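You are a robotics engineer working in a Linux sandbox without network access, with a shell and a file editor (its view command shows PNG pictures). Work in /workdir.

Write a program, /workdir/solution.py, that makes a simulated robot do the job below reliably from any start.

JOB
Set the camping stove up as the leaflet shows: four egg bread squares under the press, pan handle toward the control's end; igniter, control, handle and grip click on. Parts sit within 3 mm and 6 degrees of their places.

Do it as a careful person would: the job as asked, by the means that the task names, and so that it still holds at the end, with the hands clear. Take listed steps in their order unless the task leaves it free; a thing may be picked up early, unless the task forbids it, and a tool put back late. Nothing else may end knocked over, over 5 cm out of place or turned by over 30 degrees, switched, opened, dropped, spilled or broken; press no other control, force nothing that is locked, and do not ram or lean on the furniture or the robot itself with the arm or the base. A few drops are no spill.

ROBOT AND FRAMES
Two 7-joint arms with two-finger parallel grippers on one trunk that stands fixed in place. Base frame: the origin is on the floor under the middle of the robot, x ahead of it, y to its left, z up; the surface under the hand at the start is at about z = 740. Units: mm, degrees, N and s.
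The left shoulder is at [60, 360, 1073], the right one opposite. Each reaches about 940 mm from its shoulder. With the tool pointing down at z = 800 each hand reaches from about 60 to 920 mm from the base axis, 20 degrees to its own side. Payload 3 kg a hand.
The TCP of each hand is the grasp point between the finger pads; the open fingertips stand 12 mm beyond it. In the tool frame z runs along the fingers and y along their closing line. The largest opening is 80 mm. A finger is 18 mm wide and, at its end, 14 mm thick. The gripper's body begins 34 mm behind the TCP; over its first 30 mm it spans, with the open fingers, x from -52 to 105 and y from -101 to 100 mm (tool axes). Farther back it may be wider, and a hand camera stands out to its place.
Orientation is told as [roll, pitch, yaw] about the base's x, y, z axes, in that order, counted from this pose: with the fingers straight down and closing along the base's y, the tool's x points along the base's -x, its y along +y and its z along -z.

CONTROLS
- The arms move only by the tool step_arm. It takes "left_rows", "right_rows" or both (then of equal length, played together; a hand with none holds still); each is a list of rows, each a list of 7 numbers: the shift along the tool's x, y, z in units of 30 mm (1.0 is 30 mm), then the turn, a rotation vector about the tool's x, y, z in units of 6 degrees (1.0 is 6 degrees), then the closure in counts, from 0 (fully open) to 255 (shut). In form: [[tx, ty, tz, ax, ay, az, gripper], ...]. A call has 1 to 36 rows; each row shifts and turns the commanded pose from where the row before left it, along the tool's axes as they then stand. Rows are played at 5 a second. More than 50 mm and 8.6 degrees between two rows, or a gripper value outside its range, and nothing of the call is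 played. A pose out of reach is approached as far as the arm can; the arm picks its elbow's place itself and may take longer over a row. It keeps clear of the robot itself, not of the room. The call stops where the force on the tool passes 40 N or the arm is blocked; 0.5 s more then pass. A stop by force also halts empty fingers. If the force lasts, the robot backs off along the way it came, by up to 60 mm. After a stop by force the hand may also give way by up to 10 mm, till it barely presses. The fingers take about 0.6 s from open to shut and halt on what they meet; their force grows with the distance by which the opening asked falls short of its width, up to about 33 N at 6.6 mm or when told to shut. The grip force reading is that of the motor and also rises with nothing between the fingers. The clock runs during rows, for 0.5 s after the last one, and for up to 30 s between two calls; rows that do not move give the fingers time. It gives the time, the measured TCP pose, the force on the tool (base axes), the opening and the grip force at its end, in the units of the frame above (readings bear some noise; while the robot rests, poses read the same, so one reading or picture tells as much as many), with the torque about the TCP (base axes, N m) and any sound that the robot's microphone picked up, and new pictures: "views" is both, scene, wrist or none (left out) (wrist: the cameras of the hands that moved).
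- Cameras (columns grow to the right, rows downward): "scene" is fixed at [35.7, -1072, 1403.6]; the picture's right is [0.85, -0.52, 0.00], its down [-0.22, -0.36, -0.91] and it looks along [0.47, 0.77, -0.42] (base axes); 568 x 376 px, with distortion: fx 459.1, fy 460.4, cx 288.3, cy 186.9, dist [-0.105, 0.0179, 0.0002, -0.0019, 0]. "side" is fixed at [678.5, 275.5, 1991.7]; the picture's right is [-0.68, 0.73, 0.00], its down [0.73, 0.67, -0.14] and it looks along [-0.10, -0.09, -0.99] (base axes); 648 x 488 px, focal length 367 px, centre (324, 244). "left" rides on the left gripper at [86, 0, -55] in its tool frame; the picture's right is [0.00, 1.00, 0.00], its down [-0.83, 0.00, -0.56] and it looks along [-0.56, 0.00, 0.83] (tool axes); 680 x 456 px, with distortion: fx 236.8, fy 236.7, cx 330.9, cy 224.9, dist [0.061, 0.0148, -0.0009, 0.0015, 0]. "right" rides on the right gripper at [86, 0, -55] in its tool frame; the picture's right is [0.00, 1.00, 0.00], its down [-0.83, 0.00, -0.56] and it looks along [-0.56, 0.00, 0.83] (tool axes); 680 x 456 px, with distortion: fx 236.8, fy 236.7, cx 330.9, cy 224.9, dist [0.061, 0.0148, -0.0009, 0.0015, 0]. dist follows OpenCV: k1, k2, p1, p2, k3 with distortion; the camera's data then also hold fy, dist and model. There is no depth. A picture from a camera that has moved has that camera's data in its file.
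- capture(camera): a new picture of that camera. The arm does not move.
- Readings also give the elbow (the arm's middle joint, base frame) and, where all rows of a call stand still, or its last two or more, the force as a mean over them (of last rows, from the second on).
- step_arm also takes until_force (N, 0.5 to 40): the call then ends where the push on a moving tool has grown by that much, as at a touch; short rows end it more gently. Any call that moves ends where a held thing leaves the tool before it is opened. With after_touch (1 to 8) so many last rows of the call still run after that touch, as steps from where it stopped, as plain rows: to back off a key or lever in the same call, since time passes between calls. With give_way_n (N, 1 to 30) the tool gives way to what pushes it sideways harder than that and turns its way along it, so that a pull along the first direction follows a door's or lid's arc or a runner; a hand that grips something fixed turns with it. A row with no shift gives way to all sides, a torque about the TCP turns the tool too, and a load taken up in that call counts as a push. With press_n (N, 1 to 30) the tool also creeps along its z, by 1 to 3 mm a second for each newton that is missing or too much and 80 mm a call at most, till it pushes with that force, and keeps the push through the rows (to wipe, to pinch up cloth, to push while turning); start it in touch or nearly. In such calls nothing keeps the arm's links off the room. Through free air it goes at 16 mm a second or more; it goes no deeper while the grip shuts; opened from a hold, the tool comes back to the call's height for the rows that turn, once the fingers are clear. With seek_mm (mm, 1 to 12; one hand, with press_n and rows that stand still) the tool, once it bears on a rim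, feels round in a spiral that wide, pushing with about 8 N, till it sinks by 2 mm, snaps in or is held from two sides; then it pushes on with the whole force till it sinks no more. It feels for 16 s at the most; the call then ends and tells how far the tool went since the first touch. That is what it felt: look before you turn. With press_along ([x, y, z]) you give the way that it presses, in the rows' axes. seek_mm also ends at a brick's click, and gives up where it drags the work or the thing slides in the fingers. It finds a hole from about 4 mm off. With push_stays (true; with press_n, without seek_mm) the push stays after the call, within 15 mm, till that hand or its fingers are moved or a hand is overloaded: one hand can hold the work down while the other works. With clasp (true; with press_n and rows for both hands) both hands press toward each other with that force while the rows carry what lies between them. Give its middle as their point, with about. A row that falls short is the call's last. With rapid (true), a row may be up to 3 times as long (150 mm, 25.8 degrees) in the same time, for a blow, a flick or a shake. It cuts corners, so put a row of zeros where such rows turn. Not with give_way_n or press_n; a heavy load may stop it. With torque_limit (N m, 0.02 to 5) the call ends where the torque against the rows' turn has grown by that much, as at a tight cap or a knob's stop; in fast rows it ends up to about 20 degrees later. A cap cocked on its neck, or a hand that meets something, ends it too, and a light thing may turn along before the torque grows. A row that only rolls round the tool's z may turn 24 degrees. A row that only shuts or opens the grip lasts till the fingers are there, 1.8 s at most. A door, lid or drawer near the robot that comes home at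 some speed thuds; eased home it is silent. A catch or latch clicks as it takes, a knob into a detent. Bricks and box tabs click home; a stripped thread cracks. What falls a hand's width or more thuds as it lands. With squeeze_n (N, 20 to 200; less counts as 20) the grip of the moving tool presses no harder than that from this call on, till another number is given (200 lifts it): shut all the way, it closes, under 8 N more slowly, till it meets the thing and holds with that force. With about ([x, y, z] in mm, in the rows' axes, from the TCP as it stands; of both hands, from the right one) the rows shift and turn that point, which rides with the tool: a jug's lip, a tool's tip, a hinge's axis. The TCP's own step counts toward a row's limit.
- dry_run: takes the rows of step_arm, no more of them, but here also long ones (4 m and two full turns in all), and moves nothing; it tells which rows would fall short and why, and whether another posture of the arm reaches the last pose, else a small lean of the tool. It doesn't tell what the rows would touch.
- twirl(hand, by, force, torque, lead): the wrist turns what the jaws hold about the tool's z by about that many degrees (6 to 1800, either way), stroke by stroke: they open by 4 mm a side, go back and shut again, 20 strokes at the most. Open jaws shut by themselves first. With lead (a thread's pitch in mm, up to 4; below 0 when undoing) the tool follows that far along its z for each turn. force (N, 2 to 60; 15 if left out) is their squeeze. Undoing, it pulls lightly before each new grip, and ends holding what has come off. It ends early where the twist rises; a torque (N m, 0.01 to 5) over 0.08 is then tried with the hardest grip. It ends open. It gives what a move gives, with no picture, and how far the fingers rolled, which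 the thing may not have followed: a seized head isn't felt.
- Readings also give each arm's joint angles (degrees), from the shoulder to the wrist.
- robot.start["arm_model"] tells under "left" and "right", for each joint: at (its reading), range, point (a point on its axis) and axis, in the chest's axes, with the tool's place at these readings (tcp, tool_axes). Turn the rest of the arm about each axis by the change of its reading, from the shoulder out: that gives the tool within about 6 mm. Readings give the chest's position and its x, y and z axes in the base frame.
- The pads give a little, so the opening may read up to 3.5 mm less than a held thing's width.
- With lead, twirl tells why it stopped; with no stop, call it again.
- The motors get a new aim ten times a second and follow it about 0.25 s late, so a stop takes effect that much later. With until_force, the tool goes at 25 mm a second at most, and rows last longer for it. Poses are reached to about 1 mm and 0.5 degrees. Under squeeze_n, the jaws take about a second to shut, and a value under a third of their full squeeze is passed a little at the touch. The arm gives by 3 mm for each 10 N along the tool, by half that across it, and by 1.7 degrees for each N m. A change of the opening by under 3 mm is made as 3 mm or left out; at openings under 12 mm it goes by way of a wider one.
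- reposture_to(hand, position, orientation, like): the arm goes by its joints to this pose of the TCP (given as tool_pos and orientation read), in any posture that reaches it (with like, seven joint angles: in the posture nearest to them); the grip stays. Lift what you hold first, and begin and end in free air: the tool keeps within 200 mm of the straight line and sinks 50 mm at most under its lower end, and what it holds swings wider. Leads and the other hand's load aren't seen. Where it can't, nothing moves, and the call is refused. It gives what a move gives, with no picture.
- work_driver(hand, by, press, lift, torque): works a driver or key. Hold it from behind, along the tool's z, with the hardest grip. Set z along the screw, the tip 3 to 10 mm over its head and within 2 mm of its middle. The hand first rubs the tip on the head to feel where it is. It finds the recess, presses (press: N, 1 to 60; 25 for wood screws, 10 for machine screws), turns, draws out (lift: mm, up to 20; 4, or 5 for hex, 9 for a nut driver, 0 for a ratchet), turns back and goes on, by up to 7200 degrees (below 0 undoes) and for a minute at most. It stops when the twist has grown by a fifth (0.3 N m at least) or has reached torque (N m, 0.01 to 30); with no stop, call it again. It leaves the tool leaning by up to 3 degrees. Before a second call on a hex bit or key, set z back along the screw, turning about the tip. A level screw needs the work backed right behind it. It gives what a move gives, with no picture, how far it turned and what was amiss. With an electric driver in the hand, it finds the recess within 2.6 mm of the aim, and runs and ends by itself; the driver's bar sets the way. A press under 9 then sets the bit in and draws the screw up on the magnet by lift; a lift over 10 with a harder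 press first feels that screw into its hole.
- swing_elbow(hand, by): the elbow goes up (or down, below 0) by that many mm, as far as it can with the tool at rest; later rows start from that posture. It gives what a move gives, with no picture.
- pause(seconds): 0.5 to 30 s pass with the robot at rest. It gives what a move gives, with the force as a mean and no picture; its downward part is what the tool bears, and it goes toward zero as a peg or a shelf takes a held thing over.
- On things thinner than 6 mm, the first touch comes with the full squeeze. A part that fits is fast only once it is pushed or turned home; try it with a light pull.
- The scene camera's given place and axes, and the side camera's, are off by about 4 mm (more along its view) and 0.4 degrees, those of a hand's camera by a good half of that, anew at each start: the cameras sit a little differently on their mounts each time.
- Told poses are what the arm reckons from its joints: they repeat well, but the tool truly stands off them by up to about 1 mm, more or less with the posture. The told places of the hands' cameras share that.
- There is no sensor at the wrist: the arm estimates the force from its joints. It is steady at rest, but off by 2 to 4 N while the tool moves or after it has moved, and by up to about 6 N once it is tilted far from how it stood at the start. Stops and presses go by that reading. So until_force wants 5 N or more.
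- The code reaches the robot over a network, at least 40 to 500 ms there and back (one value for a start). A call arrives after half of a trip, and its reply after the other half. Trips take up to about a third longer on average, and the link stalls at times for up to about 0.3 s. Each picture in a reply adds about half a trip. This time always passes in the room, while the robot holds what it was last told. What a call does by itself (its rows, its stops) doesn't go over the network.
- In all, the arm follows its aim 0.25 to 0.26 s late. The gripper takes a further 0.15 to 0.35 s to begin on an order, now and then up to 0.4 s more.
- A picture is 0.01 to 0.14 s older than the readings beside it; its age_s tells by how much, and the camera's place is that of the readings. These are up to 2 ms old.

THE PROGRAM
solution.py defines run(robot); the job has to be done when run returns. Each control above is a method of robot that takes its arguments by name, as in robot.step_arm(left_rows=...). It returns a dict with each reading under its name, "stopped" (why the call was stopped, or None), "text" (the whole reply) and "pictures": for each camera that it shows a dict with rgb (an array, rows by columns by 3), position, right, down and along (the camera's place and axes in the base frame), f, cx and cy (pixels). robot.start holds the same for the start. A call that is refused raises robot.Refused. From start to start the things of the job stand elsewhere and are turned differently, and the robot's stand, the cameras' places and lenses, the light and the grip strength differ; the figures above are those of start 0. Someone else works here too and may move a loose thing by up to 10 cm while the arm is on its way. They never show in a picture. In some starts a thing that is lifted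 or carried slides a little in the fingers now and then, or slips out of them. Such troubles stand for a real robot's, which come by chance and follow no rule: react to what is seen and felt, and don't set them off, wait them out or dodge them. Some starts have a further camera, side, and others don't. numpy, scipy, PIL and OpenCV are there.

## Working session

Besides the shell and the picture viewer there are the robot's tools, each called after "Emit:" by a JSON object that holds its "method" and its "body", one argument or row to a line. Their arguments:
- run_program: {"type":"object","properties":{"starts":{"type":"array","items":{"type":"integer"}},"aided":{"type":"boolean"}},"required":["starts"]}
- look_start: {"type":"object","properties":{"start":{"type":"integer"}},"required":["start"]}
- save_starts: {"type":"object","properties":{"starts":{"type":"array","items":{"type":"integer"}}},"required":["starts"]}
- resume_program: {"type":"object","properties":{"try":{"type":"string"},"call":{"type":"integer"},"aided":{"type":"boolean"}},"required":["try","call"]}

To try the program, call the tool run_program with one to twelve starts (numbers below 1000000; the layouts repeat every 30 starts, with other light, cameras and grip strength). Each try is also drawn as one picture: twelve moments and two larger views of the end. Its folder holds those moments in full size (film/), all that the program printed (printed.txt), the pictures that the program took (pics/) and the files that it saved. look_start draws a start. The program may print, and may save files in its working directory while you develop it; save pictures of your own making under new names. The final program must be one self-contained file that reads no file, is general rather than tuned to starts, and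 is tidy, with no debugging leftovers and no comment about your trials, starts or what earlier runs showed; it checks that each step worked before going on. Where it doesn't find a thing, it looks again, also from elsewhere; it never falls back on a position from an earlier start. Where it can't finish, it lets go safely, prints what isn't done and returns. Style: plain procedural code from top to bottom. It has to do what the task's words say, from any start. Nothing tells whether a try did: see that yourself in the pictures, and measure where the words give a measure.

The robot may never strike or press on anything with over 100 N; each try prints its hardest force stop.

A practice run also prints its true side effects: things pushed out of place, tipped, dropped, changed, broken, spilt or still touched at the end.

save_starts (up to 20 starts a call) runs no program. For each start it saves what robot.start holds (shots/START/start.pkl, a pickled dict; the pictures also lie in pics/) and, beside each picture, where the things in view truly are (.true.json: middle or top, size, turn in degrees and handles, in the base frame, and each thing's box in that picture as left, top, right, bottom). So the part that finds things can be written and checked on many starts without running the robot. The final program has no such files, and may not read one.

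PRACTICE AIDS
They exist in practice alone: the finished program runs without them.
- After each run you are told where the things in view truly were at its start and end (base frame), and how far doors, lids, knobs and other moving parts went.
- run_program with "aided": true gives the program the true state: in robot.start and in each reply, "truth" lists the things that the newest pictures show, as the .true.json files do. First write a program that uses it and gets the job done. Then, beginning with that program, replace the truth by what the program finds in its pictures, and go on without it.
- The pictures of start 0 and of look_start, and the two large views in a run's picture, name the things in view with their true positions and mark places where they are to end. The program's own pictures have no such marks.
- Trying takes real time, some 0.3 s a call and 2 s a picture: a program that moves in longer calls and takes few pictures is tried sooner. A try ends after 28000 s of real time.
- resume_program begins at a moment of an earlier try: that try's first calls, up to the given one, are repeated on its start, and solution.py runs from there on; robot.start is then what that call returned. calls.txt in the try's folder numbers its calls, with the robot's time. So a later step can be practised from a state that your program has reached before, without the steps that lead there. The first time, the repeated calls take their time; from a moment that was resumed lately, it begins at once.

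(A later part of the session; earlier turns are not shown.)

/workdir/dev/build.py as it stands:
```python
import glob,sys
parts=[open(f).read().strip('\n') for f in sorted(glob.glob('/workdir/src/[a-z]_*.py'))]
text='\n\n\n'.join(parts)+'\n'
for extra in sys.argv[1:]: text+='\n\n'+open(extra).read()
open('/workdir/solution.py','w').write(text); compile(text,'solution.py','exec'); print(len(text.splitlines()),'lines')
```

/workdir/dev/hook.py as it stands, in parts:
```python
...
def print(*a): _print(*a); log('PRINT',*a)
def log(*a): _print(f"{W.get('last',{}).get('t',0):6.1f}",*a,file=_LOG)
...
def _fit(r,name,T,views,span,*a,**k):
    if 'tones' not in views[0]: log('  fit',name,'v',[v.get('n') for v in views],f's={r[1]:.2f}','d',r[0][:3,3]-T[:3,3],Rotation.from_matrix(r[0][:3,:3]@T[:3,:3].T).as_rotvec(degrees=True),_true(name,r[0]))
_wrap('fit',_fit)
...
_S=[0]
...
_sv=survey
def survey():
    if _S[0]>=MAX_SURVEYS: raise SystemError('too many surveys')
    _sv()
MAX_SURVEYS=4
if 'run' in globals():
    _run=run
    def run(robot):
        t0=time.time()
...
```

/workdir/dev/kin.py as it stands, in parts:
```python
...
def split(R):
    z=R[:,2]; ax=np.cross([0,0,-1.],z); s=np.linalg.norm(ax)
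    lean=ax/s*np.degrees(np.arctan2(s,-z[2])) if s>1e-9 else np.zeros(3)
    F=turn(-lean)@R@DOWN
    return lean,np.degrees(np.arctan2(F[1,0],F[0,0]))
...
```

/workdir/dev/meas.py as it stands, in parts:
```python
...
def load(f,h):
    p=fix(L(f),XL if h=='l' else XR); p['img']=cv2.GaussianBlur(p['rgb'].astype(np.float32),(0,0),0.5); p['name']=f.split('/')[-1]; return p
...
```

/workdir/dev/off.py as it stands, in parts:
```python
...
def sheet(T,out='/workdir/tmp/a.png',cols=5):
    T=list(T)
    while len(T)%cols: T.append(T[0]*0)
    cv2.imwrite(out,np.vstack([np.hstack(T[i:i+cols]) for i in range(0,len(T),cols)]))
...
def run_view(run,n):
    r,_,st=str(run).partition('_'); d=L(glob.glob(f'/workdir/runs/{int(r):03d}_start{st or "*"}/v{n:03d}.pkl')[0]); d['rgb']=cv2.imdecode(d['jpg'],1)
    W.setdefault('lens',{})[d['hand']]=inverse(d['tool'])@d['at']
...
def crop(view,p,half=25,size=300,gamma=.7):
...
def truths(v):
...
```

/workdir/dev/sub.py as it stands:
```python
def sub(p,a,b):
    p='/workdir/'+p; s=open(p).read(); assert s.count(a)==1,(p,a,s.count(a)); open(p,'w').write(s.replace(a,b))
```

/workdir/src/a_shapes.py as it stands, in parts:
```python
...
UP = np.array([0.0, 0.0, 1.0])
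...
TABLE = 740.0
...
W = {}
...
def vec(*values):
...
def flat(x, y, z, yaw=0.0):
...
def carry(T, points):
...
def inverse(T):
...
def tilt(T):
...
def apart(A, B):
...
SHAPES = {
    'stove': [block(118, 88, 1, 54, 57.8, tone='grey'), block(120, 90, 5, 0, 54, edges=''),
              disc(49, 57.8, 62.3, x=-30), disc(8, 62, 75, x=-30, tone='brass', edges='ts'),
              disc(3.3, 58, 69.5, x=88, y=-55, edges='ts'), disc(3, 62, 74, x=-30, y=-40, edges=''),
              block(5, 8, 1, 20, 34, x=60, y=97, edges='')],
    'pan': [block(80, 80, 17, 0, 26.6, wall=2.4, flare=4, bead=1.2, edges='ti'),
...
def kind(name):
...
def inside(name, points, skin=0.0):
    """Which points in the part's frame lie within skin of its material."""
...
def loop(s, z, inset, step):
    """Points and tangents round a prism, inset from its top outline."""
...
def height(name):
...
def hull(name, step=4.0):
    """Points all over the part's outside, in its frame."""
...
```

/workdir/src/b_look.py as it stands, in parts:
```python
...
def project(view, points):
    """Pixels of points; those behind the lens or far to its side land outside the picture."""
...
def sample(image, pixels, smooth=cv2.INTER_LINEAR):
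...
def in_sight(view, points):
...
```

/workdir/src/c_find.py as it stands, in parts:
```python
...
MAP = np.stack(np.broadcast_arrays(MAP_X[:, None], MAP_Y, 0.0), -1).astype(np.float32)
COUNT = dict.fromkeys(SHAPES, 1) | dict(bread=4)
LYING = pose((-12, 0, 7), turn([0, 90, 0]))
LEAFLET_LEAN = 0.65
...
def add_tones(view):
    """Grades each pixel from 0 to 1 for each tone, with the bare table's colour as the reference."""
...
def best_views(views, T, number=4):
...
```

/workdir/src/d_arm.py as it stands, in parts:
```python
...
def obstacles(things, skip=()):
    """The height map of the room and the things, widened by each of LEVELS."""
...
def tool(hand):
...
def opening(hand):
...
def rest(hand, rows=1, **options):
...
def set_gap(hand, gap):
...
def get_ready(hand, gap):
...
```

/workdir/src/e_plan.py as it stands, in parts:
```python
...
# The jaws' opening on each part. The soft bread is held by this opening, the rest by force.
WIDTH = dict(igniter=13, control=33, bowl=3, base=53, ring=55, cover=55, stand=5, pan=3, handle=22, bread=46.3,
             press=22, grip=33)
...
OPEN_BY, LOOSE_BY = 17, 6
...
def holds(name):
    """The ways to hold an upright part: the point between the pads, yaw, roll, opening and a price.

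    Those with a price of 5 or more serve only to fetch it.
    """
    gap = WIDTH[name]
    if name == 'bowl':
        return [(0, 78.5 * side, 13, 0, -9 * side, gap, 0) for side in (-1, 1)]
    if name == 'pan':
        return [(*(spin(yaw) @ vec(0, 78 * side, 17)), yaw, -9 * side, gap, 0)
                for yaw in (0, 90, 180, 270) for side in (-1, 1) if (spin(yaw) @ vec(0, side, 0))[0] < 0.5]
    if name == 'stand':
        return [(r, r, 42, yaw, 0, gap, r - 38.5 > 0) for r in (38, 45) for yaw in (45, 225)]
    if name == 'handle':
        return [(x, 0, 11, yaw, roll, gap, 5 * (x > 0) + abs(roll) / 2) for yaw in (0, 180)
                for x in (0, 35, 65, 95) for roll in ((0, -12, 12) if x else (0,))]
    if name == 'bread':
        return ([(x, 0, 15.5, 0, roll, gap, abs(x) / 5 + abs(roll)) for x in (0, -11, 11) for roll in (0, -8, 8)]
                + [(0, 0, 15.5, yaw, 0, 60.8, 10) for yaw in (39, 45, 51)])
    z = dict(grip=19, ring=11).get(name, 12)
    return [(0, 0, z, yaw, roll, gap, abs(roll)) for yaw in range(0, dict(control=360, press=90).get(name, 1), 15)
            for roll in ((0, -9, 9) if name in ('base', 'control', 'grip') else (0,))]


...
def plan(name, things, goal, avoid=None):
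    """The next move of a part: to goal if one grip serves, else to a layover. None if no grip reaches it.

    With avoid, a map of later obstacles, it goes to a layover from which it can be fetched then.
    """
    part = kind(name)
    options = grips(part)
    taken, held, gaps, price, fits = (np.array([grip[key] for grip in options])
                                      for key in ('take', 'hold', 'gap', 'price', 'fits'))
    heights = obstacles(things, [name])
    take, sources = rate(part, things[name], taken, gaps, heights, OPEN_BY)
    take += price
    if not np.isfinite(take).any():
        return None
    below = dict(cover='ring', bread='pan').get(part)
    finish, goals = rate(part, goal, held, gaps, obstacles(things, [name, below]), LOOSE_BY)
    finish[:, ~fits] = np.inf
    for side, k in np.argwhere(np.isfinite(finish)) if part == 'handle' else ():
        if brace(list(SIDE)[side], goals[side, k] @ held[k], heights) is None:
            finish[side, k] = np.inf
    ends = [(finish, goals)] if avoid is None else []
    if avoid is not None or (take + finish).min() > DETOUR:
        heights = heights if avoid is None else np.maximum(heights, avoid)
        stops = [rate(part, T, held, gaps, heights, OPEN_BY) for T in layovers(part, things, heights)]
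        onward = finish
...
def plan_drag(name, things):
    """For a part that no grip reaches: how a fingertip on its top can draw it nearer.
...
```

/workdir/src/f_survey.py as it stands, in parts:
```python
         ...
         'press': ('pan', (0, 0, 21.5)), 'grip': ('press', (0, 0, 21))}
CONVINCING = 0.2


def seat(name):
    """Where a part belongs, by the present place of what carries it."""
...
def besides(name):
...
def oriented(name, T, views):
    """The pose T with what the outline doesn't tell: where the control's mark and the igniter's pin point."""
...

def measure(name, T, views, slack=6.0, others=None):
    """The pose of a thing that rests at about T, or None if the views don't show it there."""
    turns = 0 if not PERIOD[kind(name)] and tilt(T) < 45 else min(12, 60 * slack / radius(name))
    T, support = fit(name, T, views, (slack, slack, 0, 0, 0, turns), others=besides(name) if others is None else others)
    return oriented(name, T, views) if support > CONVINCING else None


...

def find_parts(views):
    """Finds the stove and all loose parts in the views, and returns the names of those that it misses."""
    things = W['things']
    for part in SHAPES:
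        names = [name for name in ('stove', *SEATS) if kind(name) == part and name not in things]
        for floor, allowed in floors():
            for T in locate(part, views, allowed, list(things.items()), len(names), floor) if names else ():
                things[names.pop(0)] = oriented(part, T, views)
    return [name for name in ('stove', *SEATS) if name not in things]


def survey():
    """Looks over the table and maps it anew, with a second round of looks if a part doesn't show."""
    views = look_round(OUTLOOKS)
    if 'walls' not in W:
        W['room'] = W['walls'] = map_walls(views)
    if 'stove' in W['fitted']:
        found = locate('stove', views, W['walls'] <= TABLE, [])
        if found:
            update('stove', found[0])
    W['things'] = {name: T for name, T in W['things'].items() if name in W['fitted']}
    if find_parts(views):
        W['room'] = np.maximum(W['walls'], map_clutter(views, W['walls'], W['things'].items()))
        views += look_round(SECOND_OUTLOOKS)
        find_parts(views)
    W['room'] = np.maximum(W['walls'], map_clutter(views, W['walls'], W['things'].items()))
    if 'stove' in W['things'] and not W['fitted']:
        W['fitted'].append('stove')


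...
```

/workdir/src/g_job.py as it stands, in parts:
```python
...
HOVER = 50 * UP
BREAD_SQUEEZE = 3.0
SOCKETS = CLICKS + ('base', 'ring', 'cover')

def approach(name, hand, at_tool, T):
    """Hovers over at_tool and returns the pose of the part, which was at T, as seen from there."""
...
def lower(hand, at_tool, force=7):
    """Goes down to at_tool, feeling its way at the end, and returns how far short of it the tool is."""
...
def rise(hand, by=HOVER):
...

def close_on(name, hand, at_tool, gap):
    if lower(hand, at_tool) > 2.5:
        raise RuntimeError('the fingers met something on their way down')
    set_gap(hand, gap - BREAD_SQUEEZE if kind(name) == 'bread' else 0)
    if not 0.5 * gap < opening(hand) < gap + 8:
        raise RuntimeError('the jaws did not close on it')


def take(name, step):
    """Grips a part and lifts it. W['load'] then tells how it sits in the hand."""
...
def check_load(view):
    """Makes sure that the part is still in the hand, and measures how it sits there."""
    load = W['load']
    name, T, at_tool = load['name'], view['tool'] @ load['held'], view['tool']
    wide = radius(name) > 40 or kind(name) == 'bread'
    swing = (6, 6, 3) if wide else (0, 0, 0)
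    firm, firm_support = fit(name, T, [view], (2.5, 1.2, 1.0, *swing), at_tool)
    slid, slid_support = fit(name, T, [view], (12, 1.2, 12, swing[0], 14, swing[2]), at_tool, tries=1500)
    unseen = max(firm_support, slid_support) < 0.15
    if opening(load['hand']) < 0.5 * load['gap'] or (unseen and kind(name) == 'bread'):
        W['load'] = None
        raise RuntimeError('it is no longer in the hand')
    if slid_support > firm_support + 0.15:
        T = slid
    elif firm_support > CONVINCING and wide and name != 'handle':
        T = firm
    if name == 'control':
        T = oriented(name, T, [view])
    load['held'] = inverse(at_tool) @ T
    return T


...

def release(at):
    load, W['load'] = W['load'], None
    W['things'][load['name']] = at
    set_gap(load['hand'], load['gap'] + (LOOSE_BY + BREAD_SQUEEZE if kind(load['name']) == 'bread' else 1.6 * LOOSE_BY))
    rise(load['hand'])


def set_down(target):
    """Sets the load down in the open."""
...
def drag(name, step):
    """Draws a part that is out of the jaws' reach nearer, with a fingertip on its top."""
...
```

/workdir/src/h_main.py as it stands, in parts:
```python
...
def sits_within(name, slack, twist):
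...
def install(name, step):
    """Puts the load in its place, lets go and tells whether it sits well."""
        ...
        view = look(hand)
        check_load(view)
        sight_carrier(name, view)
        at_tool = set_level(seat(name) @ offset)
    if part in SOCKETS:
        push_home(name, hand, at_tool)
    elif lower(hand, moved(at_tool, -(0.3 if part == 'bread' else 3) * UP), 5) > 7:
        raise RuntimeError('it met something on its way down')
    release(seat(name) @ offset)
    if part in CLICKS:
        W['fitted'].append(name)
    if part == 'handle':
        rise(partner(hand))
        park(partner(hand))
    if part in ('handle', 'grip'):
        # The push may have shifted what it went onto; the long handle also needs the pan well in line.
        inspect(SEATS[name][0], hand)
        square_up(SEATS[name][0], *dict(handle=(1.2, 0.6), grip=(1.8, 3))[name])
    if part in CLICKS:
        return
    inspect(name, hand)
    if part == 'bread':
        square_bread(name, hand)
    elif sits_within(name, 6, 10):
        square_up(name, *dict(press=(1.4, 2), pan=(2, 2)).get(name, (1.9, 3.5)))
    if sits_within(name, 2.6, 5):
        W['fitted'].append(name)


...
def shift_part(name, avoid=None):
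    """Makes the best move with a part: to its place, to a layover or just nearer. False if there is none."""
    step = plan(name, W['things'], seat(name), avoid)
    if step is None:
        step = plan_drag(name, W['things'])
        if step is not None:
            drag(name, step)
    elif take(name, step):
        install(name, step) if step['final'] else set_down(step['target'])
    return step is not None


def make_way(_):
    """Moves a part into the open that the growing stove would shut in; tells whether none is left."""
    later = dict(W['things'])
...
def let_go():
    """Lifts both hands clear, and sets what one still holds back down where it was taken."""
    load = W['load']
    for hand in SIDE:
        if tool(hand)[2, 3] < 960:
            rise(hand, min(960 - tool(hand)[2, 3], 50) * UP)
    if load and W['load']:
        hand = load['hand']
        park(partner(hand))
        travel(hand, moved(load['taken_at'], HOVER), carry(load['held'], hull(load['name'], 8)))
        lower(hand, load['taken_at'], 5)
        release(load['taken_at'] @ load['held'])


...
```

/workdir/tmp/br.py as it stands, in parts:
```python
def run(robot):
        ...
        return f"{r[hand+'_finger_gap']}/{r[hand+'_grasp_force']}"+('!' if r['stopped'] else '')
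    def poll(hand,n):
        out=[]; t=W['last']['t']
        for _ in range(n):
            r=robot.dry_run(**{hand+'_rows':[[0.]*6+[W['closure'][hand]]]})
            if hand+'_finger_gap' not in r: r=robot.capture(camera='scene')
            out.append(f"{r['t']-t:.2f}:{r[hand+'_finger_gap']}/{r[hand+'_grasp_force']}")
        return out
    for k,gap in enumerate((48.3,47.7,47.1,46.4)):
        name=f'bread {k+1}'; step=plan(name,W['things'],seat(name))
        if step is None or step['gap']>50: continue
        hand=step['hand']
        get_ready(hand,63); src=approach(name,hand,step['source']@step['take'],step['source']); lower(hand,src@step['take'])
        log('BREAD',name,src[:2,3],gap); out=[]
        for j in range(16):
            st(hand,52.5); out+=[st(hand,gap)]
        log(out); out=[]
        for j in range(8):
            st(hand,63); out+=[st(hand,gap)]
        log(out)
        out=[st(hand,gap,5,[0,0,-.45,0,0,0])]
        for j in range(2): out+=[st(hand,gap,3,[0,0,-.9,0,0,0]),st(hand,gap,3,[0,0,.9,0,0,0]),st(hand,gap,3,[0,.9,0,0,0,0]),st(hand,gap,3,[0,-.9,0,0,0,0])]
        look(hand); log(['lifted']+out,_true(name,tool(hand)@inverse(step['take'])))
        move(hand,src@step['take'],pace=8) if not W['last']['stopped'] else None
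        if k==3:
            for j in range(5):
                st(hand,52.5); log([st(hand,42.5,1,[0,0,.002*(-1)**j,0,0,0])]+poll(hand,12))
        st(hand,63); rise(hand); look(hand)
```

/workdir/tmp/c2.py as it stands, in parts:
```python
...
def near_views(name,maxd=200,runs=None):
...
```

```bash
cd /workdir; for s in 6 9; do grep -E "free|BREAD|\['|Error" runs/025_start$s/log.txt | sed "s/'//g; s/,//g" | cut -c1-330; done
```

```text
  55.8 BREAD bread 1 [735.1 292.3] 48.3
  94.9 [48.6/2.3 46.9/3.3 48.3/2.3 46.9/2.4 46.9/2.7 48.6/2.7 46.9/2.9 48.6/3.5 48.6/2.6 46.9/3.5 49.0/3.3 48.6/3.1 46.9/3.0 49.0/2.6 48.6/3.0 46.9/2.3]
 114.4 [48.6/2.8 46.9/2.5 48.6/3.6 46.9/3.3 49.0/3.4 48.6/3.1 46.9/2.6 49.0/2.9]
 125.9 [lifted 49.0/3.4 49.0/3.4 49.0/3.2 49.0/2.4 48.6/3.0 49.0/3.6 49.0/3.3 49.0/3.0 49.0/3.1] | err [0.8 0.7] z 1.6 yaw 0.1 truetilt 0
 141.1 BREAD bread 2 [802.1 172.8] 47.7
 178.4 [45.8/2.4 48.3/1.2 46.5/1.5 47.6/1.1 47.9/1.1 46.2/1.1 47.2/0.6 47.9/1.1 43.0/16.9 47.6/1.7 47.9/1.1 47.9/1.1 47.9/0.1 45.8/1.0 47.9/1.3 48.6/0.1]
 202.1 [47.9/1.3 48.6/0.0 47.9/1.1 48.6/0.0 47.9/0.5 48.6/0.1 47.9/0.3 47.9/0.1]
 217.4 [lifted 47.9/0.0 47.9/0.1 47.9/0.1 47.9/0.1 47.9/0.1 47.9/0.0 47.9/0.1 47.9/0.0 47.9/0.0] | err [-2.2  2.9] z 66.5 yaw 3.0 truetilt 0
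  56.0 BREAD bread 1 [797.6  96.8] 48.3
  92.6 [48.6/1.4 46.8/1.9 48.3/2.1 46.8/1.8 46.8/2.2 48.3/1.4 46.5/2.2 48.3/2.0 46.5/2.3 46.5/1.4 46.8/2.1 46.8/2.1 46.8/2.2 46.8/1.8 46.8/1.7 46.8/1.3]
 112.2 [46.8/1.2 48.6/2.0 46.5/1.6 46.8/1.5 46.8/2.0 46.8/1.6 48.3/1.6 48.0/0.6]
 123.6 [lifted 48.6/1.3 48.6/2.0 48.6/2.3 48.6/2.0 48.6/1.8 48.6/2.3 48.6/1.7 48.6/2.0 48.6/2.3] | err [0.1 1. ] z 1.0 yaw -0.4 truetilt 0
 139.0 BREAD bread 2 [780.9 214.1] 47.7
 177.6 [47.7/1.4 46.5/1.0 47.7/0.7 46.2/1.3 46.8/1.9 48.3/1.7 48.0/2.3 46.8/2.7 48.3/1.9 46.5/1.6 48.3/2.3 48.3/0.0 47.7/2.3 46.2/1.9 48.0/2.3 46.5/2.3]
 196.2 [48.3/1.9 46.2/0.6 48.3/2.0 48.0/2.4 46.5/1.9 48.0/2.4 46.5/2.6 48.0/1.7]
 208.1 [lifted 48.0/2.4 48.0/2.2 48.0/1.9 48.0/2.4 48.0/2.4 48.0/2.1 48.0/2.3 48.0/1.7 48.0/2.8] | err [ 0.3 -0.5] z 0.6 yaw -0.3 truetilt 0
 234.4 BREAD bread 3 [ 787.4 -115.7] 47.1
 272.5 [46.2/2.8 46.2/2.4 46.5/2.4! 47.1/2.1 45.9/2.1 47.7/2.2 47.4/1.8 46.5/2.0! 47.4/2.2 47.1/0.0 45.9/1.6 47.7/2.3 47.4/2.1 45.9/2.2 45.9/2.1 47.4/2.3]
 291.9 [46.8/1.1 46.2/2.2 45.9/2.0 45.6/3.0 47.4/2.2 41.1/10.5 47.4/2.7 46.2/2.4]
 303.6 [lifted 46.2/2.3 46.2/2.2 46.2/2.2 46.2/2.0 46.2/2.2 46.2/2.5 46.2/2.3 46.2/2.0 46.2/1.8] | err [0. 1.] z 1.5 yaw 0.2 truetilt 0
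 328.3 BREAD bread 4 [441.3 -43.1] 46.4
 366.0 [46.2/1.8! 46.8/2.5 46.5/2.2 45.9/2.2 39.3/9.3! 46.8/2.4 45.9/2.5 46.8/2.4 45.6/2.8 45.9/2.4 45.9/2.2 46.5/1.9 45.6/2.5 45.6/2.2 45.9/2.7! 46.8/2.3]
 387.1 [45.9/2.6! 45.9/2.1 45.9/2.2 46.8/2.2 45.9/1.9 46.5/0.4 46.8/1.8 45.6/2.3]
 398.5 [lifted 45.6/1.8 45.3/1.5 45.3/1.3 45.3/1.4 45.3/1.6 45.3/1.9 45.3/1.4 45.3/1.5 45.3/0.9] | err [2.5 0.9] z 1.9 yaw -0.1 truetilt 0
```

```bash
cd /workdir; python3 - <<'E'
s=open('tmp/br.py').read()
s=s.replace("(48.3,47.7,47.1,46.4)","(48.95,48.63,49.25,48.63)").replace("range(16)","range(14)").replace("range(8)","range(0)").replace("        if k==3:","        if 0:")
s=s.replace("get_ready(hand,63); src=approach(name,hand,step['source']@step['take'],step['source']); lower(hand,src@step['take'])","""get_ready(hand,63)
        try: src=approach(name,hand,step['source']@step['take'],step['source'])
        except RuntimeError: continue
        lower(hand,src@step['take'])""")
open('tmp/br.py','w').write(s)
E
python3 dev/build.py dev/hook.py tmp/br.py
```

```text
1769 lines
```

Emit:
{"method": "run_program", "body": {
  "starts": [3,8],
  "aided": true
}}

```text
start 3: the program ran to its end; ended at 353 s after 210 calls; force stops 0; side effects: none; picture: runs/026_start3/film.png
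truly, at the start (base frame, mm): camping stove middle [652.0, 58.0, 778.0], turned -90.0 degrees; drip bowl middle [635.0, 526.0, 747.0], turned -99.0 degrees; burner base middle [552.0, -148.0, 751.0], turned -51.0 degrees; flame ring middle [451.0, -23.0, 745.0], turned -36.0 degrees; flame cover middle [761.0, -190.0, 747.0], turned -98.0 degrees; pot stand middle [839.0, 508.0, 763.0], turned -90.0 degrees; griddle pan middle [565.0, 311.0, 756.0], turned 168.0 degrees; egg bread square middle [802.0, 175.0, 749.0], turned -84.0 degrees; egg bread square middle [795.0, 94.0, 749.0], turned -83.0 degrees; egg bread square middle [802.0, 19.0, 749.0], turned -87.0 degrees; egg bread square middle [800.0, -113.0, 749.0], turned -99.0 degrees; bread press middle [792.0, 320.0, 757.0], turned 75.0 degrees; igniter middle [450.0, -232.0, 747.0], turned 119.0 degrees; gas control middle [786.0, -309.0, 750.0], turned 123.0 degrees; griddle handle middle [696.0, -241.0, 748.0], turned 93.0 degrees; press grip middle [892.0, -299.0, 753.0], turned -9.0 degrees
truly, at the end (base frame, mm): camping stove middle [652.0, 58.0, 778.0], turned -90.0 degrees; drip bowl middle [635.0, 526.0, 747.0], turned -99.0 degrees; burner base middle [552.0, -148.0, 751.0], turned -51.0 degrees; flame ring middle [451.0, -23.0, 745.0], turned -36.0 degrees; flame cover middle [807.0, -237.0, 747.0], turned -99.0 degrees; pot stand middle [839.0, 508.0, 763.0], turned -90.0 degrees; griddle pan middle [565.0, 311.0, 756.0], turned 168.0 degrees; egg bread square middle [803.0, 179.0, 748.0], turned -84.0 degrees; egg bread square middle [796.0, 92.0, 749.0], turned -84.0 degrees; egg bread square middle [806.0, 16.0, 748.0], turned -86.0 degrees; egg bread square middle [800.0, -113.0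, 749.0], turned -100.0 degrees; bread press middle [792.0, 320.0, 757.0], turned 75.0 degrees; igniter middle [450.0, -232.0, 747.0], turned 119.0 degrees; gas control middle [786.0, -309.0, 750.0], turned 123.0 degrees; griddle handle middle [696.0, -241.0, 748.0], turned 93.0 degrees; press grip middle [892.0, -299.0, 753.0], turned -9.0 degrees

start 8: the program crashed; ended at 188 s after 112 calls; force stops 1, the hardest at 40 N; side effects: camp bread3 is still touched; picture: runs/026_start8/film.png
truly, at the start (base frame, mm): camping stove middle [649.0, 73.0, 778.0], turned -87.0 degrees; drip bowl middle [566.0, 535.0, 747.0], turned -7.0 degrees; burner base middle [459.0, -1.0, 751.0], turned -93.0 degrees; flame ring middle [660.0, -237.0, 745.0], turned 0.0 degrees; flame cover middle [562.0, -195.0, 747.0], turned -60.0 degrees; pot stand middle [857.0, 526.0, 763.0], turned -82.0 degrees; griddle pan middle [642.0, 312.0, 756.0], turned -6.0 degrees; egg bread square middle [803.0, 186.0, 749.0], turned -79.0 degrees; egg bread square middle [809.0, 105.0, 749.0], turned -90.0 degrees; egg bread square middle [804.0, -26.0, 749.0], turned -100.0 degrees; egg bread square middle [844.0, -294.0, 749.0], turned 23.0 degrees; bread press middle [848.0, 325.0, 757.0], turned -72.0 degrees; igniter middle [646.0, -176.0, 747.0], turned 159.0 degrees; gas control middle [773.0, -176.0, 750.0], turned -105.0 degrees; griddle handle middle [357.0, -43.0, 748.0], turned 117.0 degrees; press grip middle [699.0, -308.0, 753.0], turned -149.0 degrees
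truly, at the end (base frame, mm): camping stove middle [649.0, 73.0, 778.0], turned -87.0 degrees; drip bowl middle [566.0, 535.0, 747.0], turned -7.0 degrees; burner base middle [459.0, -1.0, 751.0], turned -93.0 degrees; flame ring middle [660.0, -237.0, 745.0], turned 0.0 degrees; flame cover middle [562.0, -195.0, 747.0], turned -60.0 degrees; pot stand middle [857.0, 526.0, 763.0], turned -82.0 degrees; griddle pan middle [642.0, 312.0, 756.0], turned -6.0 degrees; egg bread square middle [804.0, 184.0, 748.0], turned -80.0 degrees; egg bread square middle [809.0, 105.0, 749.0], turned -90.0 degrees; egg bread square middle [804.0, -26.0, 749.0], turned -100.0 degrees; egg bread square middle [850.0, -293.0, 747.0], turned 24.0 degrees; bread press middle [848.0, 325.0, 757.0], turned -72.0 degrees; igniter middle [646.0, -176.0, 747.0], turned 159.0 degrees; gas control middle [773.0, -176.0, 750.0], turned -105.0 degrees; griddle handle middle [357.0, -43.0, 748.0], turned 117.0 degrees; press grip middle [699.0, -308.0, 753.0], turned -149.0 degrees
Traceback (most recent call last):
  File "solution.py", line 1765, in run
    move(hand,src@step['take'],pace=8) if not W['last']['stopped'] else None
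    ~~~~^^^^^^^^^^^^^^^^^^^^^^^^^^^^^^
  File "solution.py", line 831, in move
    return follow(hand, [state_of(hand, T) for T in stops], pace, **options)
  File "solution.py", line 825, in follow
    raise RuntimeError(f'the {hand} arm was stopped: {stop}')
RuntimeError: the right arm was stopped: stopped in row 13 (right hand): the force on the tool passed its limit at 40 N (the readings are from after the stop); the commanded pose is now the measured one
```

```bash
cd /workdir; for s in 3 8; do grep -E "free|BREAD|\['|Error" runs/026_start$s/log.txt | sed "s/'//g; s/,//g" | cut -c1-330; done
```

```text
  62.1 BREAD bread 1 [801.5  19. ] 48.95
 103.9 [49.1/0.9 49.4/0.1 49.4/0.0 49.4/0.1 49.4/0.0 49.4/0.0 49.4/0.1 49.4/0.0 49.4/0.1 49.4/0.0 49.4/0.1 49.4/0.0 49.4/0.1 49.4/0.0]
 117.3 [lifted 49.4/0.0 49.4/0.0 49.4/0.0 49.4/0.0 49.4/0.1 49.4/0.0 49.4/0.1 49.4/0.0 49.4/0.1] | err [-14.8  19.6] z 67.1 yaw -0.0 truetilt 0
 137.9 BREAD bread 2 [795.  93.] 48.63
 178.4 [48.6/1.2 48.9/0.7 46.8/1.8 49.1/2.0 48.6/0.9 46.8/2.0 49.1/1.5 48.9/2.0 47.1/2.4 48.9/2.0 47.1/2.6 46.8/1.9 49.1/0.7 48.6/1.7]
 191.4 [lifted 49.1/3.3 49.1/2.4 49.1/2.8 49.1/3.1 49.1/2.5 49.1/3.3 49.1/2.7 49.1/2.6 49.1/2.7] | err [-0.3 -0.5] z -0.8 yaw 0.5 truetilt 0
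 206.1 BREAD bread 3 [801.7 174.7] 49.25
 248.2 [49.1/0.1 49.1/0.0 49.4/0.4 49.4/0.3 49.4/0.8 49.4/0.0 49.4/0.0 49.4/0.1 49.4/0.2 49.4/0.1 49.4/0.1 49.4/0.1 49.4/0.0 49.4/0.0]
 261.4 [lifted 49.4/0.1 49.4/0.1 49.4/0.0 49.4/0.0 49.4/0.0 49.4/0.1 49.4/0.1 49.4/0.1 49.4/0.0] | err [ 5.4 -0.2] z 67.5 yaw 0.4 truetilt 0
 291.6 BREAD bread 4 [ 799.9 -112.6] 48.63
 332.4 [48.1/0.0 48.9/1.2 48.6/1.8 48.6/1.1 46.8/2.2 48.6/1.2 48.9/1.9 49.1/1.1 48.6/1.2 49.1/1.7 48.6/1.3 48.9/1.1 46.8/1.8 48.9/1.1]
 346.3 [lifted 49.1/1.6 49.1/1.4 49.1/2.0 49.1/1.7 49.1/2.0 49.1/1.7 49.1/1.4 49.1/1.5 49.1/2.4] | err [0.2 0.8] z 1.1 yaw 0.1 truetilt 0
  57.6 BREAD bread 1 [803.3 185.6] 48.95
  95.8 [49.0/0.1 49.3/0.8 49.3/0.3 49.3/0.0 49.3/0.0 49.3/0.0 49.3/0.0 49.3/0.0 49.3/0.1 49.3/0.1 49.3/0.1 49.3/0.1 49.3/0.1 49.3/0.1]
 107.5 [lifted 49.3/0.2 49.3/0.1 49.3/0.1 49.3/0.1 49.3/0.1 49.3/0.1 49.3/0.1 49.3/0.0 49.3/0.1] | err [7.2 1.2] z 67.3 yaw 0.5 truetilt 0
 133.7 BREAD bread 2 [ 843.8 -293.8] 48.63
 171.3 [46.9/2.4 49.0/1.4 46.9/2.5 49.3/1.9 48.6/2.3 49.3/2.2 48.6/2.8 48.6/1.4 48.6/1.9 49.3/1.4 48.6/1.7 49.3/2.4 48.6/3.0 46.5/2.8]
 184.1 [lifted 49.7/0.1 49.7/0.0 49.7/0.1 49.7/0.2 49.7/0.0 49.7/0.0 49.7/0.1 49.7/0.1 49.7/0.2] | err [-54.7 -22.5] z 67.6 yaw -0.3 truetilt 0
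```

```bash
cd /workdir; cat > dev/sup.py <<'E'
import glob,re,sys,collections,numpy as np
good=collections.defaultdict(list); bad=collections.defaultdict(list)
for f in sorted(glob.glob('/workdir/runs/*/log.txt')):
    if int(f.split('/')[-2][:3])<int(sys.argv[1]): continue
    prev=''
    for l in open(f):
        m=re.search(r'fit (\w+).* s=(\S+) .*err \[\s*(\S+)\s+(\S+?)\s*\] z (\S+)',l)
        if ' load ' in l: prev=l.split()[0]+l.split()[2]
        if m and prev!=l.split()[0]+m[1]:
            e=np.hypot(float(m[3]),float(m[4])); (good if e<2.5 else bad)[m[1]].append((float(m[2]),round(e)))
for k in good: 
    g=sorted(s for s,_ in good[k]); print(k,len(g),'low',g[:5],'med',g[len(g)//2],'| bad',sorted(bad[k])[-6:])
E
python3 dev/sup.py 19
```

```text
igniter 23 low [0.22, 0.23, 0.3, 0.31, 0.33] med 0.53 | bad [(0.04, 85), (0.27, 3), (0.41, 3), (0.44, 4)]
stove 42 low [0.43, 0.47, 0.54, 0.56, 0.57] med 0.68 | bad []
control 5 low [0.53, 0.53, 0.53, 0.57, 0.59] med 0.53 | bad [(0.63, 4)]
handle 12 low [0.45, 0.49, 0.53, 0.54, 0.56] med 0.57 | bad [(0.06, 54), (0.53, 3), (0.56, 12), (0.59, 10), (0.6, 3)]
bowl 8 low [0.53, 0.55, 0.63, 0.64, 0.65] med 0.65 | bad []
base 8 low [0.42, 0.45, 0.47, 0.54, 0.55] med 0.55 | bad []
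ring 8 low [0.59, 0.59, 0.6, 0.62, 0.63] med 0.63 | bad []
cover 7 low [0.42, 0.43, 0.46, 0.47, 0.51] med 0.47 | bad [(0.53, 4)]
stand 5 low [0.49, 0.58, 0.59, 0.64, 0.67] med 0.59 | bad [(0.51, 3)]
pan 22 low [0.49, 0.52, 0.54, 0.55, 0.56] med 0.66 | bad [(0.03, 279), (0.08, 274), (0.11, 281), (0.22, 282), (0.29, 285), (0.6, 4)]
bread 45 low [0.5, 0.51, 0.53, 0.54, 0.55] med 0.7 | bad [(0.28, 75), (0.34, 76), (0.41, 70), (0.43, 3), (0.44, 70), (0.44, 70)]
grip 2 low [0.39, 0.56] med 0.56 | bad []
```

```bash
cd /workdir; cat > tmp/e.py <<'E'
exec(open('dev/sub.py').read())
sub('src/e_plan.py',"handle=22, bread=46.3,","handle=22, bread=48.6,")
sub('src/e_plan.py',"[(0, 0, 15.5, yaw, 0, 60.8, 10) for","[(0, 0, 15.5, yaw, 0, 62, 10) for")
sub('src/g_job.py',"BREAD_SQUEEZE = 3.0\n","")
sub('src/g_job.py','''def close_on(name, hand, at_tool, gap):
    if lower(hand, at_tool) > 2.5:
        raise RuntimeError('the fingers met something on their way down')
    set_gap(hand, gap - BREAD_SQUEEZE if kind(name) == 'bread' else 0)
    if not 0.5 * gap < opening(hand) < gap + 8:
        raise RuntimeError('the jaws did not close on it')
''','''def squeeze(hand):
    return W['last'][hand + '_grasp_force']


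def pinch_softly(hand, width):
    """Closes on a bread just until the jaws feel it.

    They drive on hard when they rest a millimetre off the opening asked, so that is kept to where they are.
    """
    for gap in width - vec(0, 0.3, 0.9, 1.6, 2.5, 3.5):
        set_gap(hand, width + 4)
        set_gap(hand, gap)
        if opening(hand) < gap - 0.7:
            set_gap(hand, opening(hand))
        rest(hand, 2)
        if squeeze(hand) > 1:
            return


def close_on(name, hand, at_tool, gap):
    if lower(hand, at_tool) > 2.5:
        raise RuntimeError('the fingers met something on their way down')
    if kind(name) == 'bread':
        pinch_softly(hand, gap)
    else:
        set_gap(hand, 0)
    if not 0.5 * gap < opening(hand) < gap + 8 or squeeze(hand) < 0.5:
        raise RuntimeError('the jaws did not close on it')
''')
sub('src/g_job.py','''    unseen = max(firm_support, slid_support) < 0.15
    if opening(load['hand']) < 0.5 * load['gap'] or (unseen and kind(name) == 'bread'):
''','''    if opening(load['hand']) < 0.5 * load['gap'] or (squeeze(load['hand']) < 0.45 and firm_support < CONVINCING):
''')
sub('src/g_job.py','''def release(at):
    load, W['load'] = W['load'], None
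    W['things'][load['name']] = at
    set_gap(load['hand'], load['gap'] + (LOOSE_BY + BREAD_SQUEEZE if kind(load['name']) == 'bread' else 1.6 * LOOSE_BY))
''','''def release(at, gap=None):
    load, W['load'] = W['load'], None
    W['things'][load['name']] = at
    set_gap(load['hand'], gap or load['gap'] + 1.6 * LOOSE_BY)
''')
sub('src/h_main.py',"    release(seat(name) @ offset)\n","    release(seat(name) @ offset, WIDTH[part] + 4.5 if part == 'bread' else None)\n")
sub('src/h_main.py',"""    if step is None:
        step = plan_drag(name, W['things'])
        if step is not None:
            drag(name, step)
    elif take(name, step):
        install(name, step) if step['final'] else set_down(step['target'])
    return step is not None
""","""    if step is None:
        step = plan_drag(name, W['things']) if W['things'][name][2, 3] < TABLE + 20 else None
        if step is not None:
            drag(name, step)
    elif take(name, step):
        if step['final']:
            install(name, step)
        else:
            set_down(step['target'])
    return step is not None
""")
sub('src/h_main.py',"""        if tool(hand)[2, 3] < 960:
            rise(hand""","""        if tool(hand)[2, 3] < 960:
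            if not load or load['hand'] != hand:
                set_gap(hand, opening(hand) + 1.6 * LOOSE_BY)
            rise(hand""")
sub('src/f_survey.py',"CONVINCING = 0.2\n","CONVINCING = 0.32\n")
sub('src/f_survey.py',"""    return oriented(name, T, views) if support > CONVINCING else None
""","""    if support < (0.18 if name == 'igniter' else CONVINCING) or (kind(name) == 'bread' and not yellow_top(T, views[0])):
        return None
    return oriented(name, T, views)
""")
sub('src/f_survey.py',"def measure(",'''def yellow_top(T, view):
    """Whether the view shows a bread's colour at T; the ribs and walls of the pan can pass for its edges."""
    add_tones(view)
    top = carry(T, loop(SHAPES['bread'][0], height('bread'), 5, 4)[0])
    top = top[in_sight(view, top)]
    return len(top) < 5 or sample(view['tones']['yellow'], project(view, top)[None]).mean() > 0.3


def measure(''')
sub('src/c_find.py',"COUNT = dict.fromkeys(SHAPES, 1) | dict(bread=4)\n","")
sub('dev/hook.py',"if 'tones' not in views[0]: log(","if not _SURV[0]: log(")
sub('dev/hook.py',"""    if _S[0]>=MAX_SURVEYS: raise SystemError('too many surveys')
    _sv()
""","""    if _S[0]>=MAX_SURVEYS: raise SystemError('too many surveys')
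    _SURV[0]=1
    try: _sv()
    finally: _SURV[0]=0
_SURV=[0]
""")
E
python3 tmp/e.py; grep -n COUNT src/*.py
cat > tmp/c6.py <<'E'
exec(open('/workdir/dev/off.py').read())
for run,ns in (('23_6',(55,56,57,58,59,61,62,63)),('21_6',range(56,64))):
  for n in ns:
    v=run_view(run,n); add_tones(v); out=[]
    L_=[T for k,T in truths(v) if k=='bread' and np.linalg.norm(T[:3,3]-v['at'][:3,3])<200]+[T for k,T in v['things'].items() if k=='bread 2' and T[2,3]>800]
    for T in L_:
        top=carry(T,loop(SHAPES['bread'][0],17.4,5,4)[0]); top=top[in_sight(v,top)]
        if len(top)>4: out.append((int(T[2,3]),round(float(sample(v['tones']['yellow'],project(v,top)[None]).mean()),2)))
    print(run,n,out)
E
python3 tmp/c6.py
```

```text
23_6 55 [(740, 0.81)]
23_6 56 [(900, 0.95)]
23_6 57 [(852, 0.97)]
23_6 58 [(852, 0.91)]
23_6 59 [(740, 0.94)]
23_6 61 [(852, 0.91), (851, 0.0)]
23_6 62 [(852, 0.86), (851, 0.0)]
23_6 63 [(852, 0.43), (851, 0.0)]
21_6 56 []
21_6 57 []
21_6 58 []
21_6 59 []
21_6 60 []
21_6 61 []
21_6 62 [(740, 0.95), (740, 1.0)]
21_6 63 []
```

```bash
cd /workdir; cat > tmp/e.py <<'E'
exec(open('dev/sub.py').read())
sub('src/f_survey.py',"[None]).mean() > 0.3","[None]).mean() > 0.15")
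sub('src/e_plan.py',"""    heights = obstacles(things, [name])
    take, sources""","""    below = dict(cover='ring', bread='pan').get(part)
    heights = obstacles(things, [name, below if part == 'cover' and apart(things[name], goal) < 15 else None])
    take, sources""")
sub('src/e_plan.py',"""        return None
    below = dict(cover='ring', bread='pan').get(part)
""","""        return None
""")
sub('src/h_main.py',"    elif sits_within(name, 6, 10):","    elif part not in SOCKETS and sits_within(name, 6, 10):")
E
python3 tmp/e.py
cat > tmp/c7.py <<'E'
__name__='x'
exec(open('/workdir/tmp/c2.py').read())
nv=[x for x in near_views('igniter',420) if 790<x[2][2,3]<801]
print([(a,b,int(d),tl) for a,b,T,d,tl in nv])
S=[crop(run_view(a,b),T[:3,3]+10*UP,70,260) for a,b,T,d,tl in [sorted(nv,key=lambda x:x[3])[int(k)] for k in np.linspace(0,len(nv)-1,8)]]
sheet(S,cols=4)
E
python3 tmp/c7.py
```

```text
[('17_6', 20, 152, 90), ('17_6', 21, 151, 90), ('17_6', 22, 329, 90), ('17_6', 23, 321, 90), ('17_6', 24, 305, 90), ('17_6', 25, 322, 90), ('17_6', 29, 330, 90), ('17_6', 30, 320, 90), ('17_6', 31, 306, 90), ('17_6', 32, 321, 90), ('17_6', 36, 329, 90), ('17_6', 37, 320, 90), ('17_6', 38, 306, 90), ('17_6', 39, 321, 90), ('17_6', 43, 329, 90), ('17_6', 44, 321, 90), ('17_6', 45, 305, 90), ('17_6', 46, 311, 90), ('17_6', 50, 328, 90), ('17_6', 51, 320, 90), ('17_6', 52, 305, 90), ('17_6', 53, 309, 90), ('17_6', 57, 329, 90), ('17_6', 58, 321, 90), ('17_6', 59, 306, 90), ('17_6', 60, 310, 90), ('17_6', 64, 329, 90), ('17_6', 65, 319, 90), ('17_6', 66, 304, 90), ('17_6', 67, 310, 90), ('17_6', 71, 330, 90), ('17_6', 72, 321, 90), ('17_6', 73, 305, 90), ('17_6', 74, 310, 90), ('17_6', 78, 329, 90), ('17_6', 79, 320, 90), ('17_6', 80, 304, 90), ('17_6', 81, 308, 90), ('20_6', 9, 109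, 90), ('21_6', 9, 109, 90), ('21_6', 13, 115, 0), ('21_6', 14, 152, 0), ('23_6', 21, 116, 0), ('23_6', 22, 152, 0), ('23_9', 13, 112, 0), ('23_9', 14, 148, 0)]
```

View /workdir/tmp/a.png

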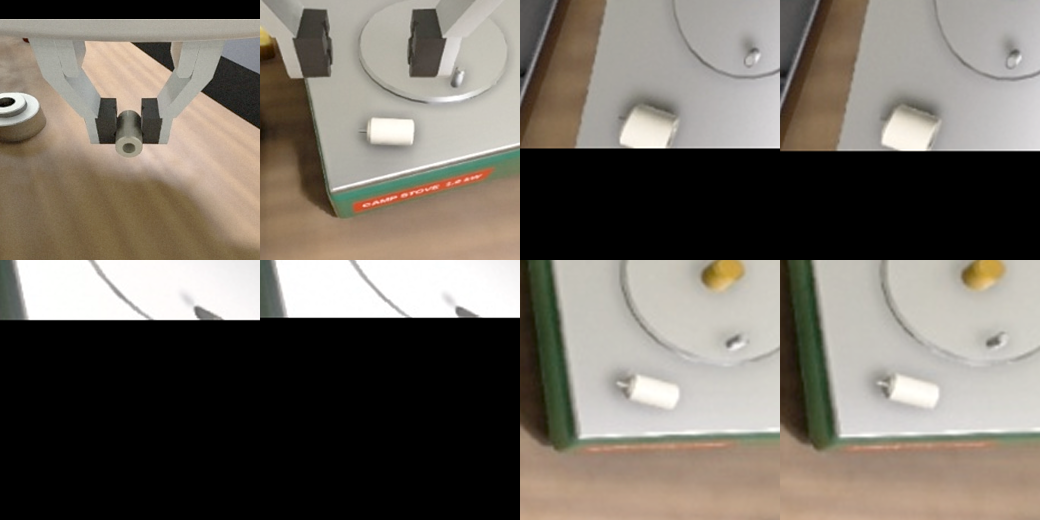

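```bash
cd /workdir; cat > tmp/e.py <<'E'
exec(open('dev/sub.py').read())
sub('src/f_survey.py',"def survey():",'''def search_plate(name, views):
    """Seeks a grey part on the stove's grey plate, by its edges alone."""
    stove, others = W['things']['stove'], besides(name)
    attitudes = [np.eye(4)] + [flat(0, 0, 0, yaw) @ LYING for yaw in (0, 45, 90, 135) if name == 'igniter']
    best, best_support = None, CONVINCING
    for x, y, A in itertools.product(range(-100, 101, 25), range(-75, 76, 25), attitudes):
        guess = stove @ flat(x, y, 62.3 if np.hypot(x + 30, y) < 49 else 57.8) @ A
        T, support = fit(name, guess, best_views(views, guess, 3), (14, 14, 0, 0, 0, 0.3 * tilt(A)), others=others)
        body = carry(T, hull(name))
        if support > best_support and not any(inside(thing, carry(inverse(at), body), -1).any() for thing, at in others):
            best, best_support = T, support
    if best is not None:
        W['things'][name] = oriented(name, best, views)


def survey():''')
sub('src/f_survey.py',"""        find_parts(views)
    W['room']""","""        for name in find_parts(views):
            if name in ('igniter', 'base') and 'stove' in W['things']:
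                search_plate(name, views)
    W['room']""")
E
python3 tmp/e.py
cat > tmp/c8.py <<'E'
exec(open('/workdir/dev/off.py').read())
_f=fit; R=[]
def fit(*a,**k):
    r=_f(*a,**k); R.append(r); return r
for run,ns in (('17_6',list(range(22,29))),('17_6',list(range(43,50))),('23_6',list(range(1,8))),('23_9',list(range(1,8)))):
    V=[run_view(run,n) for n in ns]; tr=[x for v in V for x in truths(v)]
    W['things']={'stove':[T for n,T in tr if n=='stove'][0]}; t=time.time(); R.clear()
    search_plate('igniter',V); T=W['things'].get('igniter'); S=W['things']['stove']
    print(run,T is not None and (carry(T,12*UP),tilt(T)),[T[:3,3] for n,T in tr if n=='igniter'][:1],round(time.time()-t))
    print('  ',[(round(s,2),carry(inverse(S)@T,12*UP)[:2].round().tolist(),round(tilt(T))) for T,s in sorted(R,key=lambda r:-r[1])[:9]])
E
python3 tmp/c8.py
```

```text
17_6 (array([561.47, 193.39, 804.8 ]), np.float64(89.99999999999999)) [array([562., 194., 797.])] 14
   [(0.4, [-79.0, -66.0], 90), (0.39, [-79.0, -66.0], 90), (0.38, [-78.0, -66.0], 90), (0.38, [-78.0, -66.0], 90), (0.29, [98.0, -76.0], 90), (0.27, [84.0, -76.0], 90), (0.26, [61.0, -77.0], 90), (0.25, [-105.0, -78.0], 90), (0.24, [86.0, -83.0], 90)]
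17_6 (array([561.22, 193.51, 804.8 ]), np.float64(89.99999999999999)) [array([562., 194., 797.])] 14
   [(0.35, [-79.0, -66.0], 90), (0.35, [-79.0, -66.0], 90), (0.35, [-79.0, -69.0], 90), (0.32, [-78.0, -66.0], 90), (0.31, [-112.0, -77.0], 90), (0.3, [-106.0, -82.0], 90), (0.28, [14.0, 92.0], 90), (0.27, [-80.0, 92.0], 90), (0.25, [98.0, -76.0], 90)]
23_6 False [array([ 817., -220.,  740.])] 13
   [(0.29, [99.0, -76.0], 90), (0.26, [77.0, -77.0], 90), (0.26, [-106.0, -78.0], 90), (0.25, [62.0, -77.0], 90), (0.23, [87.0, -83.0], 90), (0.23, [87.0, -83.0], 90), (0.23, [24.0, 92.0], 90), (0.23, [-32.0, 91.0], 90), (0.23, [-3.0, 92.0], 90)]
23_9 (array([728.71, -44.25, 804.8 ]), np.float64(90.00000000000001)) [array([515.,  68., 740.])] 13
   [(0.33, [61.0, 92.0], 90), (0.3, [-32.0, 0.0], 0), (0.27, [-110.0, -77.0], 90), (0.26, [1.0, -78.0], 90), (0.26, [29.0, -78.0], 90), (0.26, [-40.0, -78.0], 90), (0.26, [-21.0, -78.0], 90), (0.26, [103.0, -78.0], 90), (0.23, [51.0, 92.0], 90)]
```

```bash
cd /workdir; cat > tmp/e.py <<'E'
exec(open('dev/sub.py').read())
sub('src/f_survey.py',"""    best, best_support = None, CONVINCING
    for x, y, A in itertools.product(range(-100, 101, 25), range(-75, 76, 25), attitudes):""","""    best, best_support = None, 0.25
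    for x, y, A in itertools.product(np.linspace(-93, 93, 8), np.linspace(-60, 60, 6), attitudes):""")
E
python3 tmp/e.py; python3 tmp/c8.py; python3 dev/build.py dev/hook.py
```

```text
17_6 (array([561.47, 193.37, 804.8 ]), np.float64(89.99999999999999)) [array([562., 194., 797.])] 11
   [(0.4, [-79.0, -66.0], 90), (0.38, [-78.0, -66.0], 90), (0.38, [-78.0, -66.0], 90), (0.34, [-80.0, -65.0], 90), (0.22, [80.0, -76.0], 90), (0.21, [-31.0, -1.0], 0), (0.2, [-31.0, -1.0], 0), (0.2, [-33.0, 3.0], 90), (0.2, [-8.0, -77.0], 90)]
17_6 (array([561.2 , 193.47, 804.8 ]), np.float64(89.99999999999999)) [array([562., 194., 797.])] 10
   [(0.36, [-79.0, -66.0], 90), (0.32, [-79.0, -66.0], 90), (0.32, [-78.0, -66.0], 90), (0.28, [-81.0, -66.0], 90), (0.26, [-33.0, 3.0], 90), (0.24, [-30.0, -1.0], 0), (0.21, [-29.0, -1.0], 0), (0.21, [-29.0, -1.0], 0), (0.21, [-27.0, 59.0], 90)]
23_6 False [array([ 817., -220.,  740.])] 10
   [(0.22, [79.0, -76.0], 90), (0.21, [51.0, -76.0], 90), (0.21, [-34.0, 3.0], 90), (0.21, [-31.0, -1.0], 0), (0.21, [-8.0, -77.0], 90), (0.21, [-30.0, -1.0], 0), (0.2, [-31.0, 4.0], 90), (0.2, [-29.0, 4.0], 90), (0.2, [-31.0, 4.0], 90)]
23_9 False [array([515.,  68., 740.])] 10
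   [(0.33, [-32.0, 0.0], 0), (0.31, [-32.0, 0.0], 0), (0.25, [103.0, -77.0], 90), (0.23, [-108.0, -77.0], 90), (0.21, [-27.0, 2.0], 90), (0.21, [-67.0, -3.0], 90), (0.2, [-67.0, 2.0], 90), (0.2, [-32.0, 2.0], 90), (0.2, [-27.0, 2.0], 90)]
1785 lines
```

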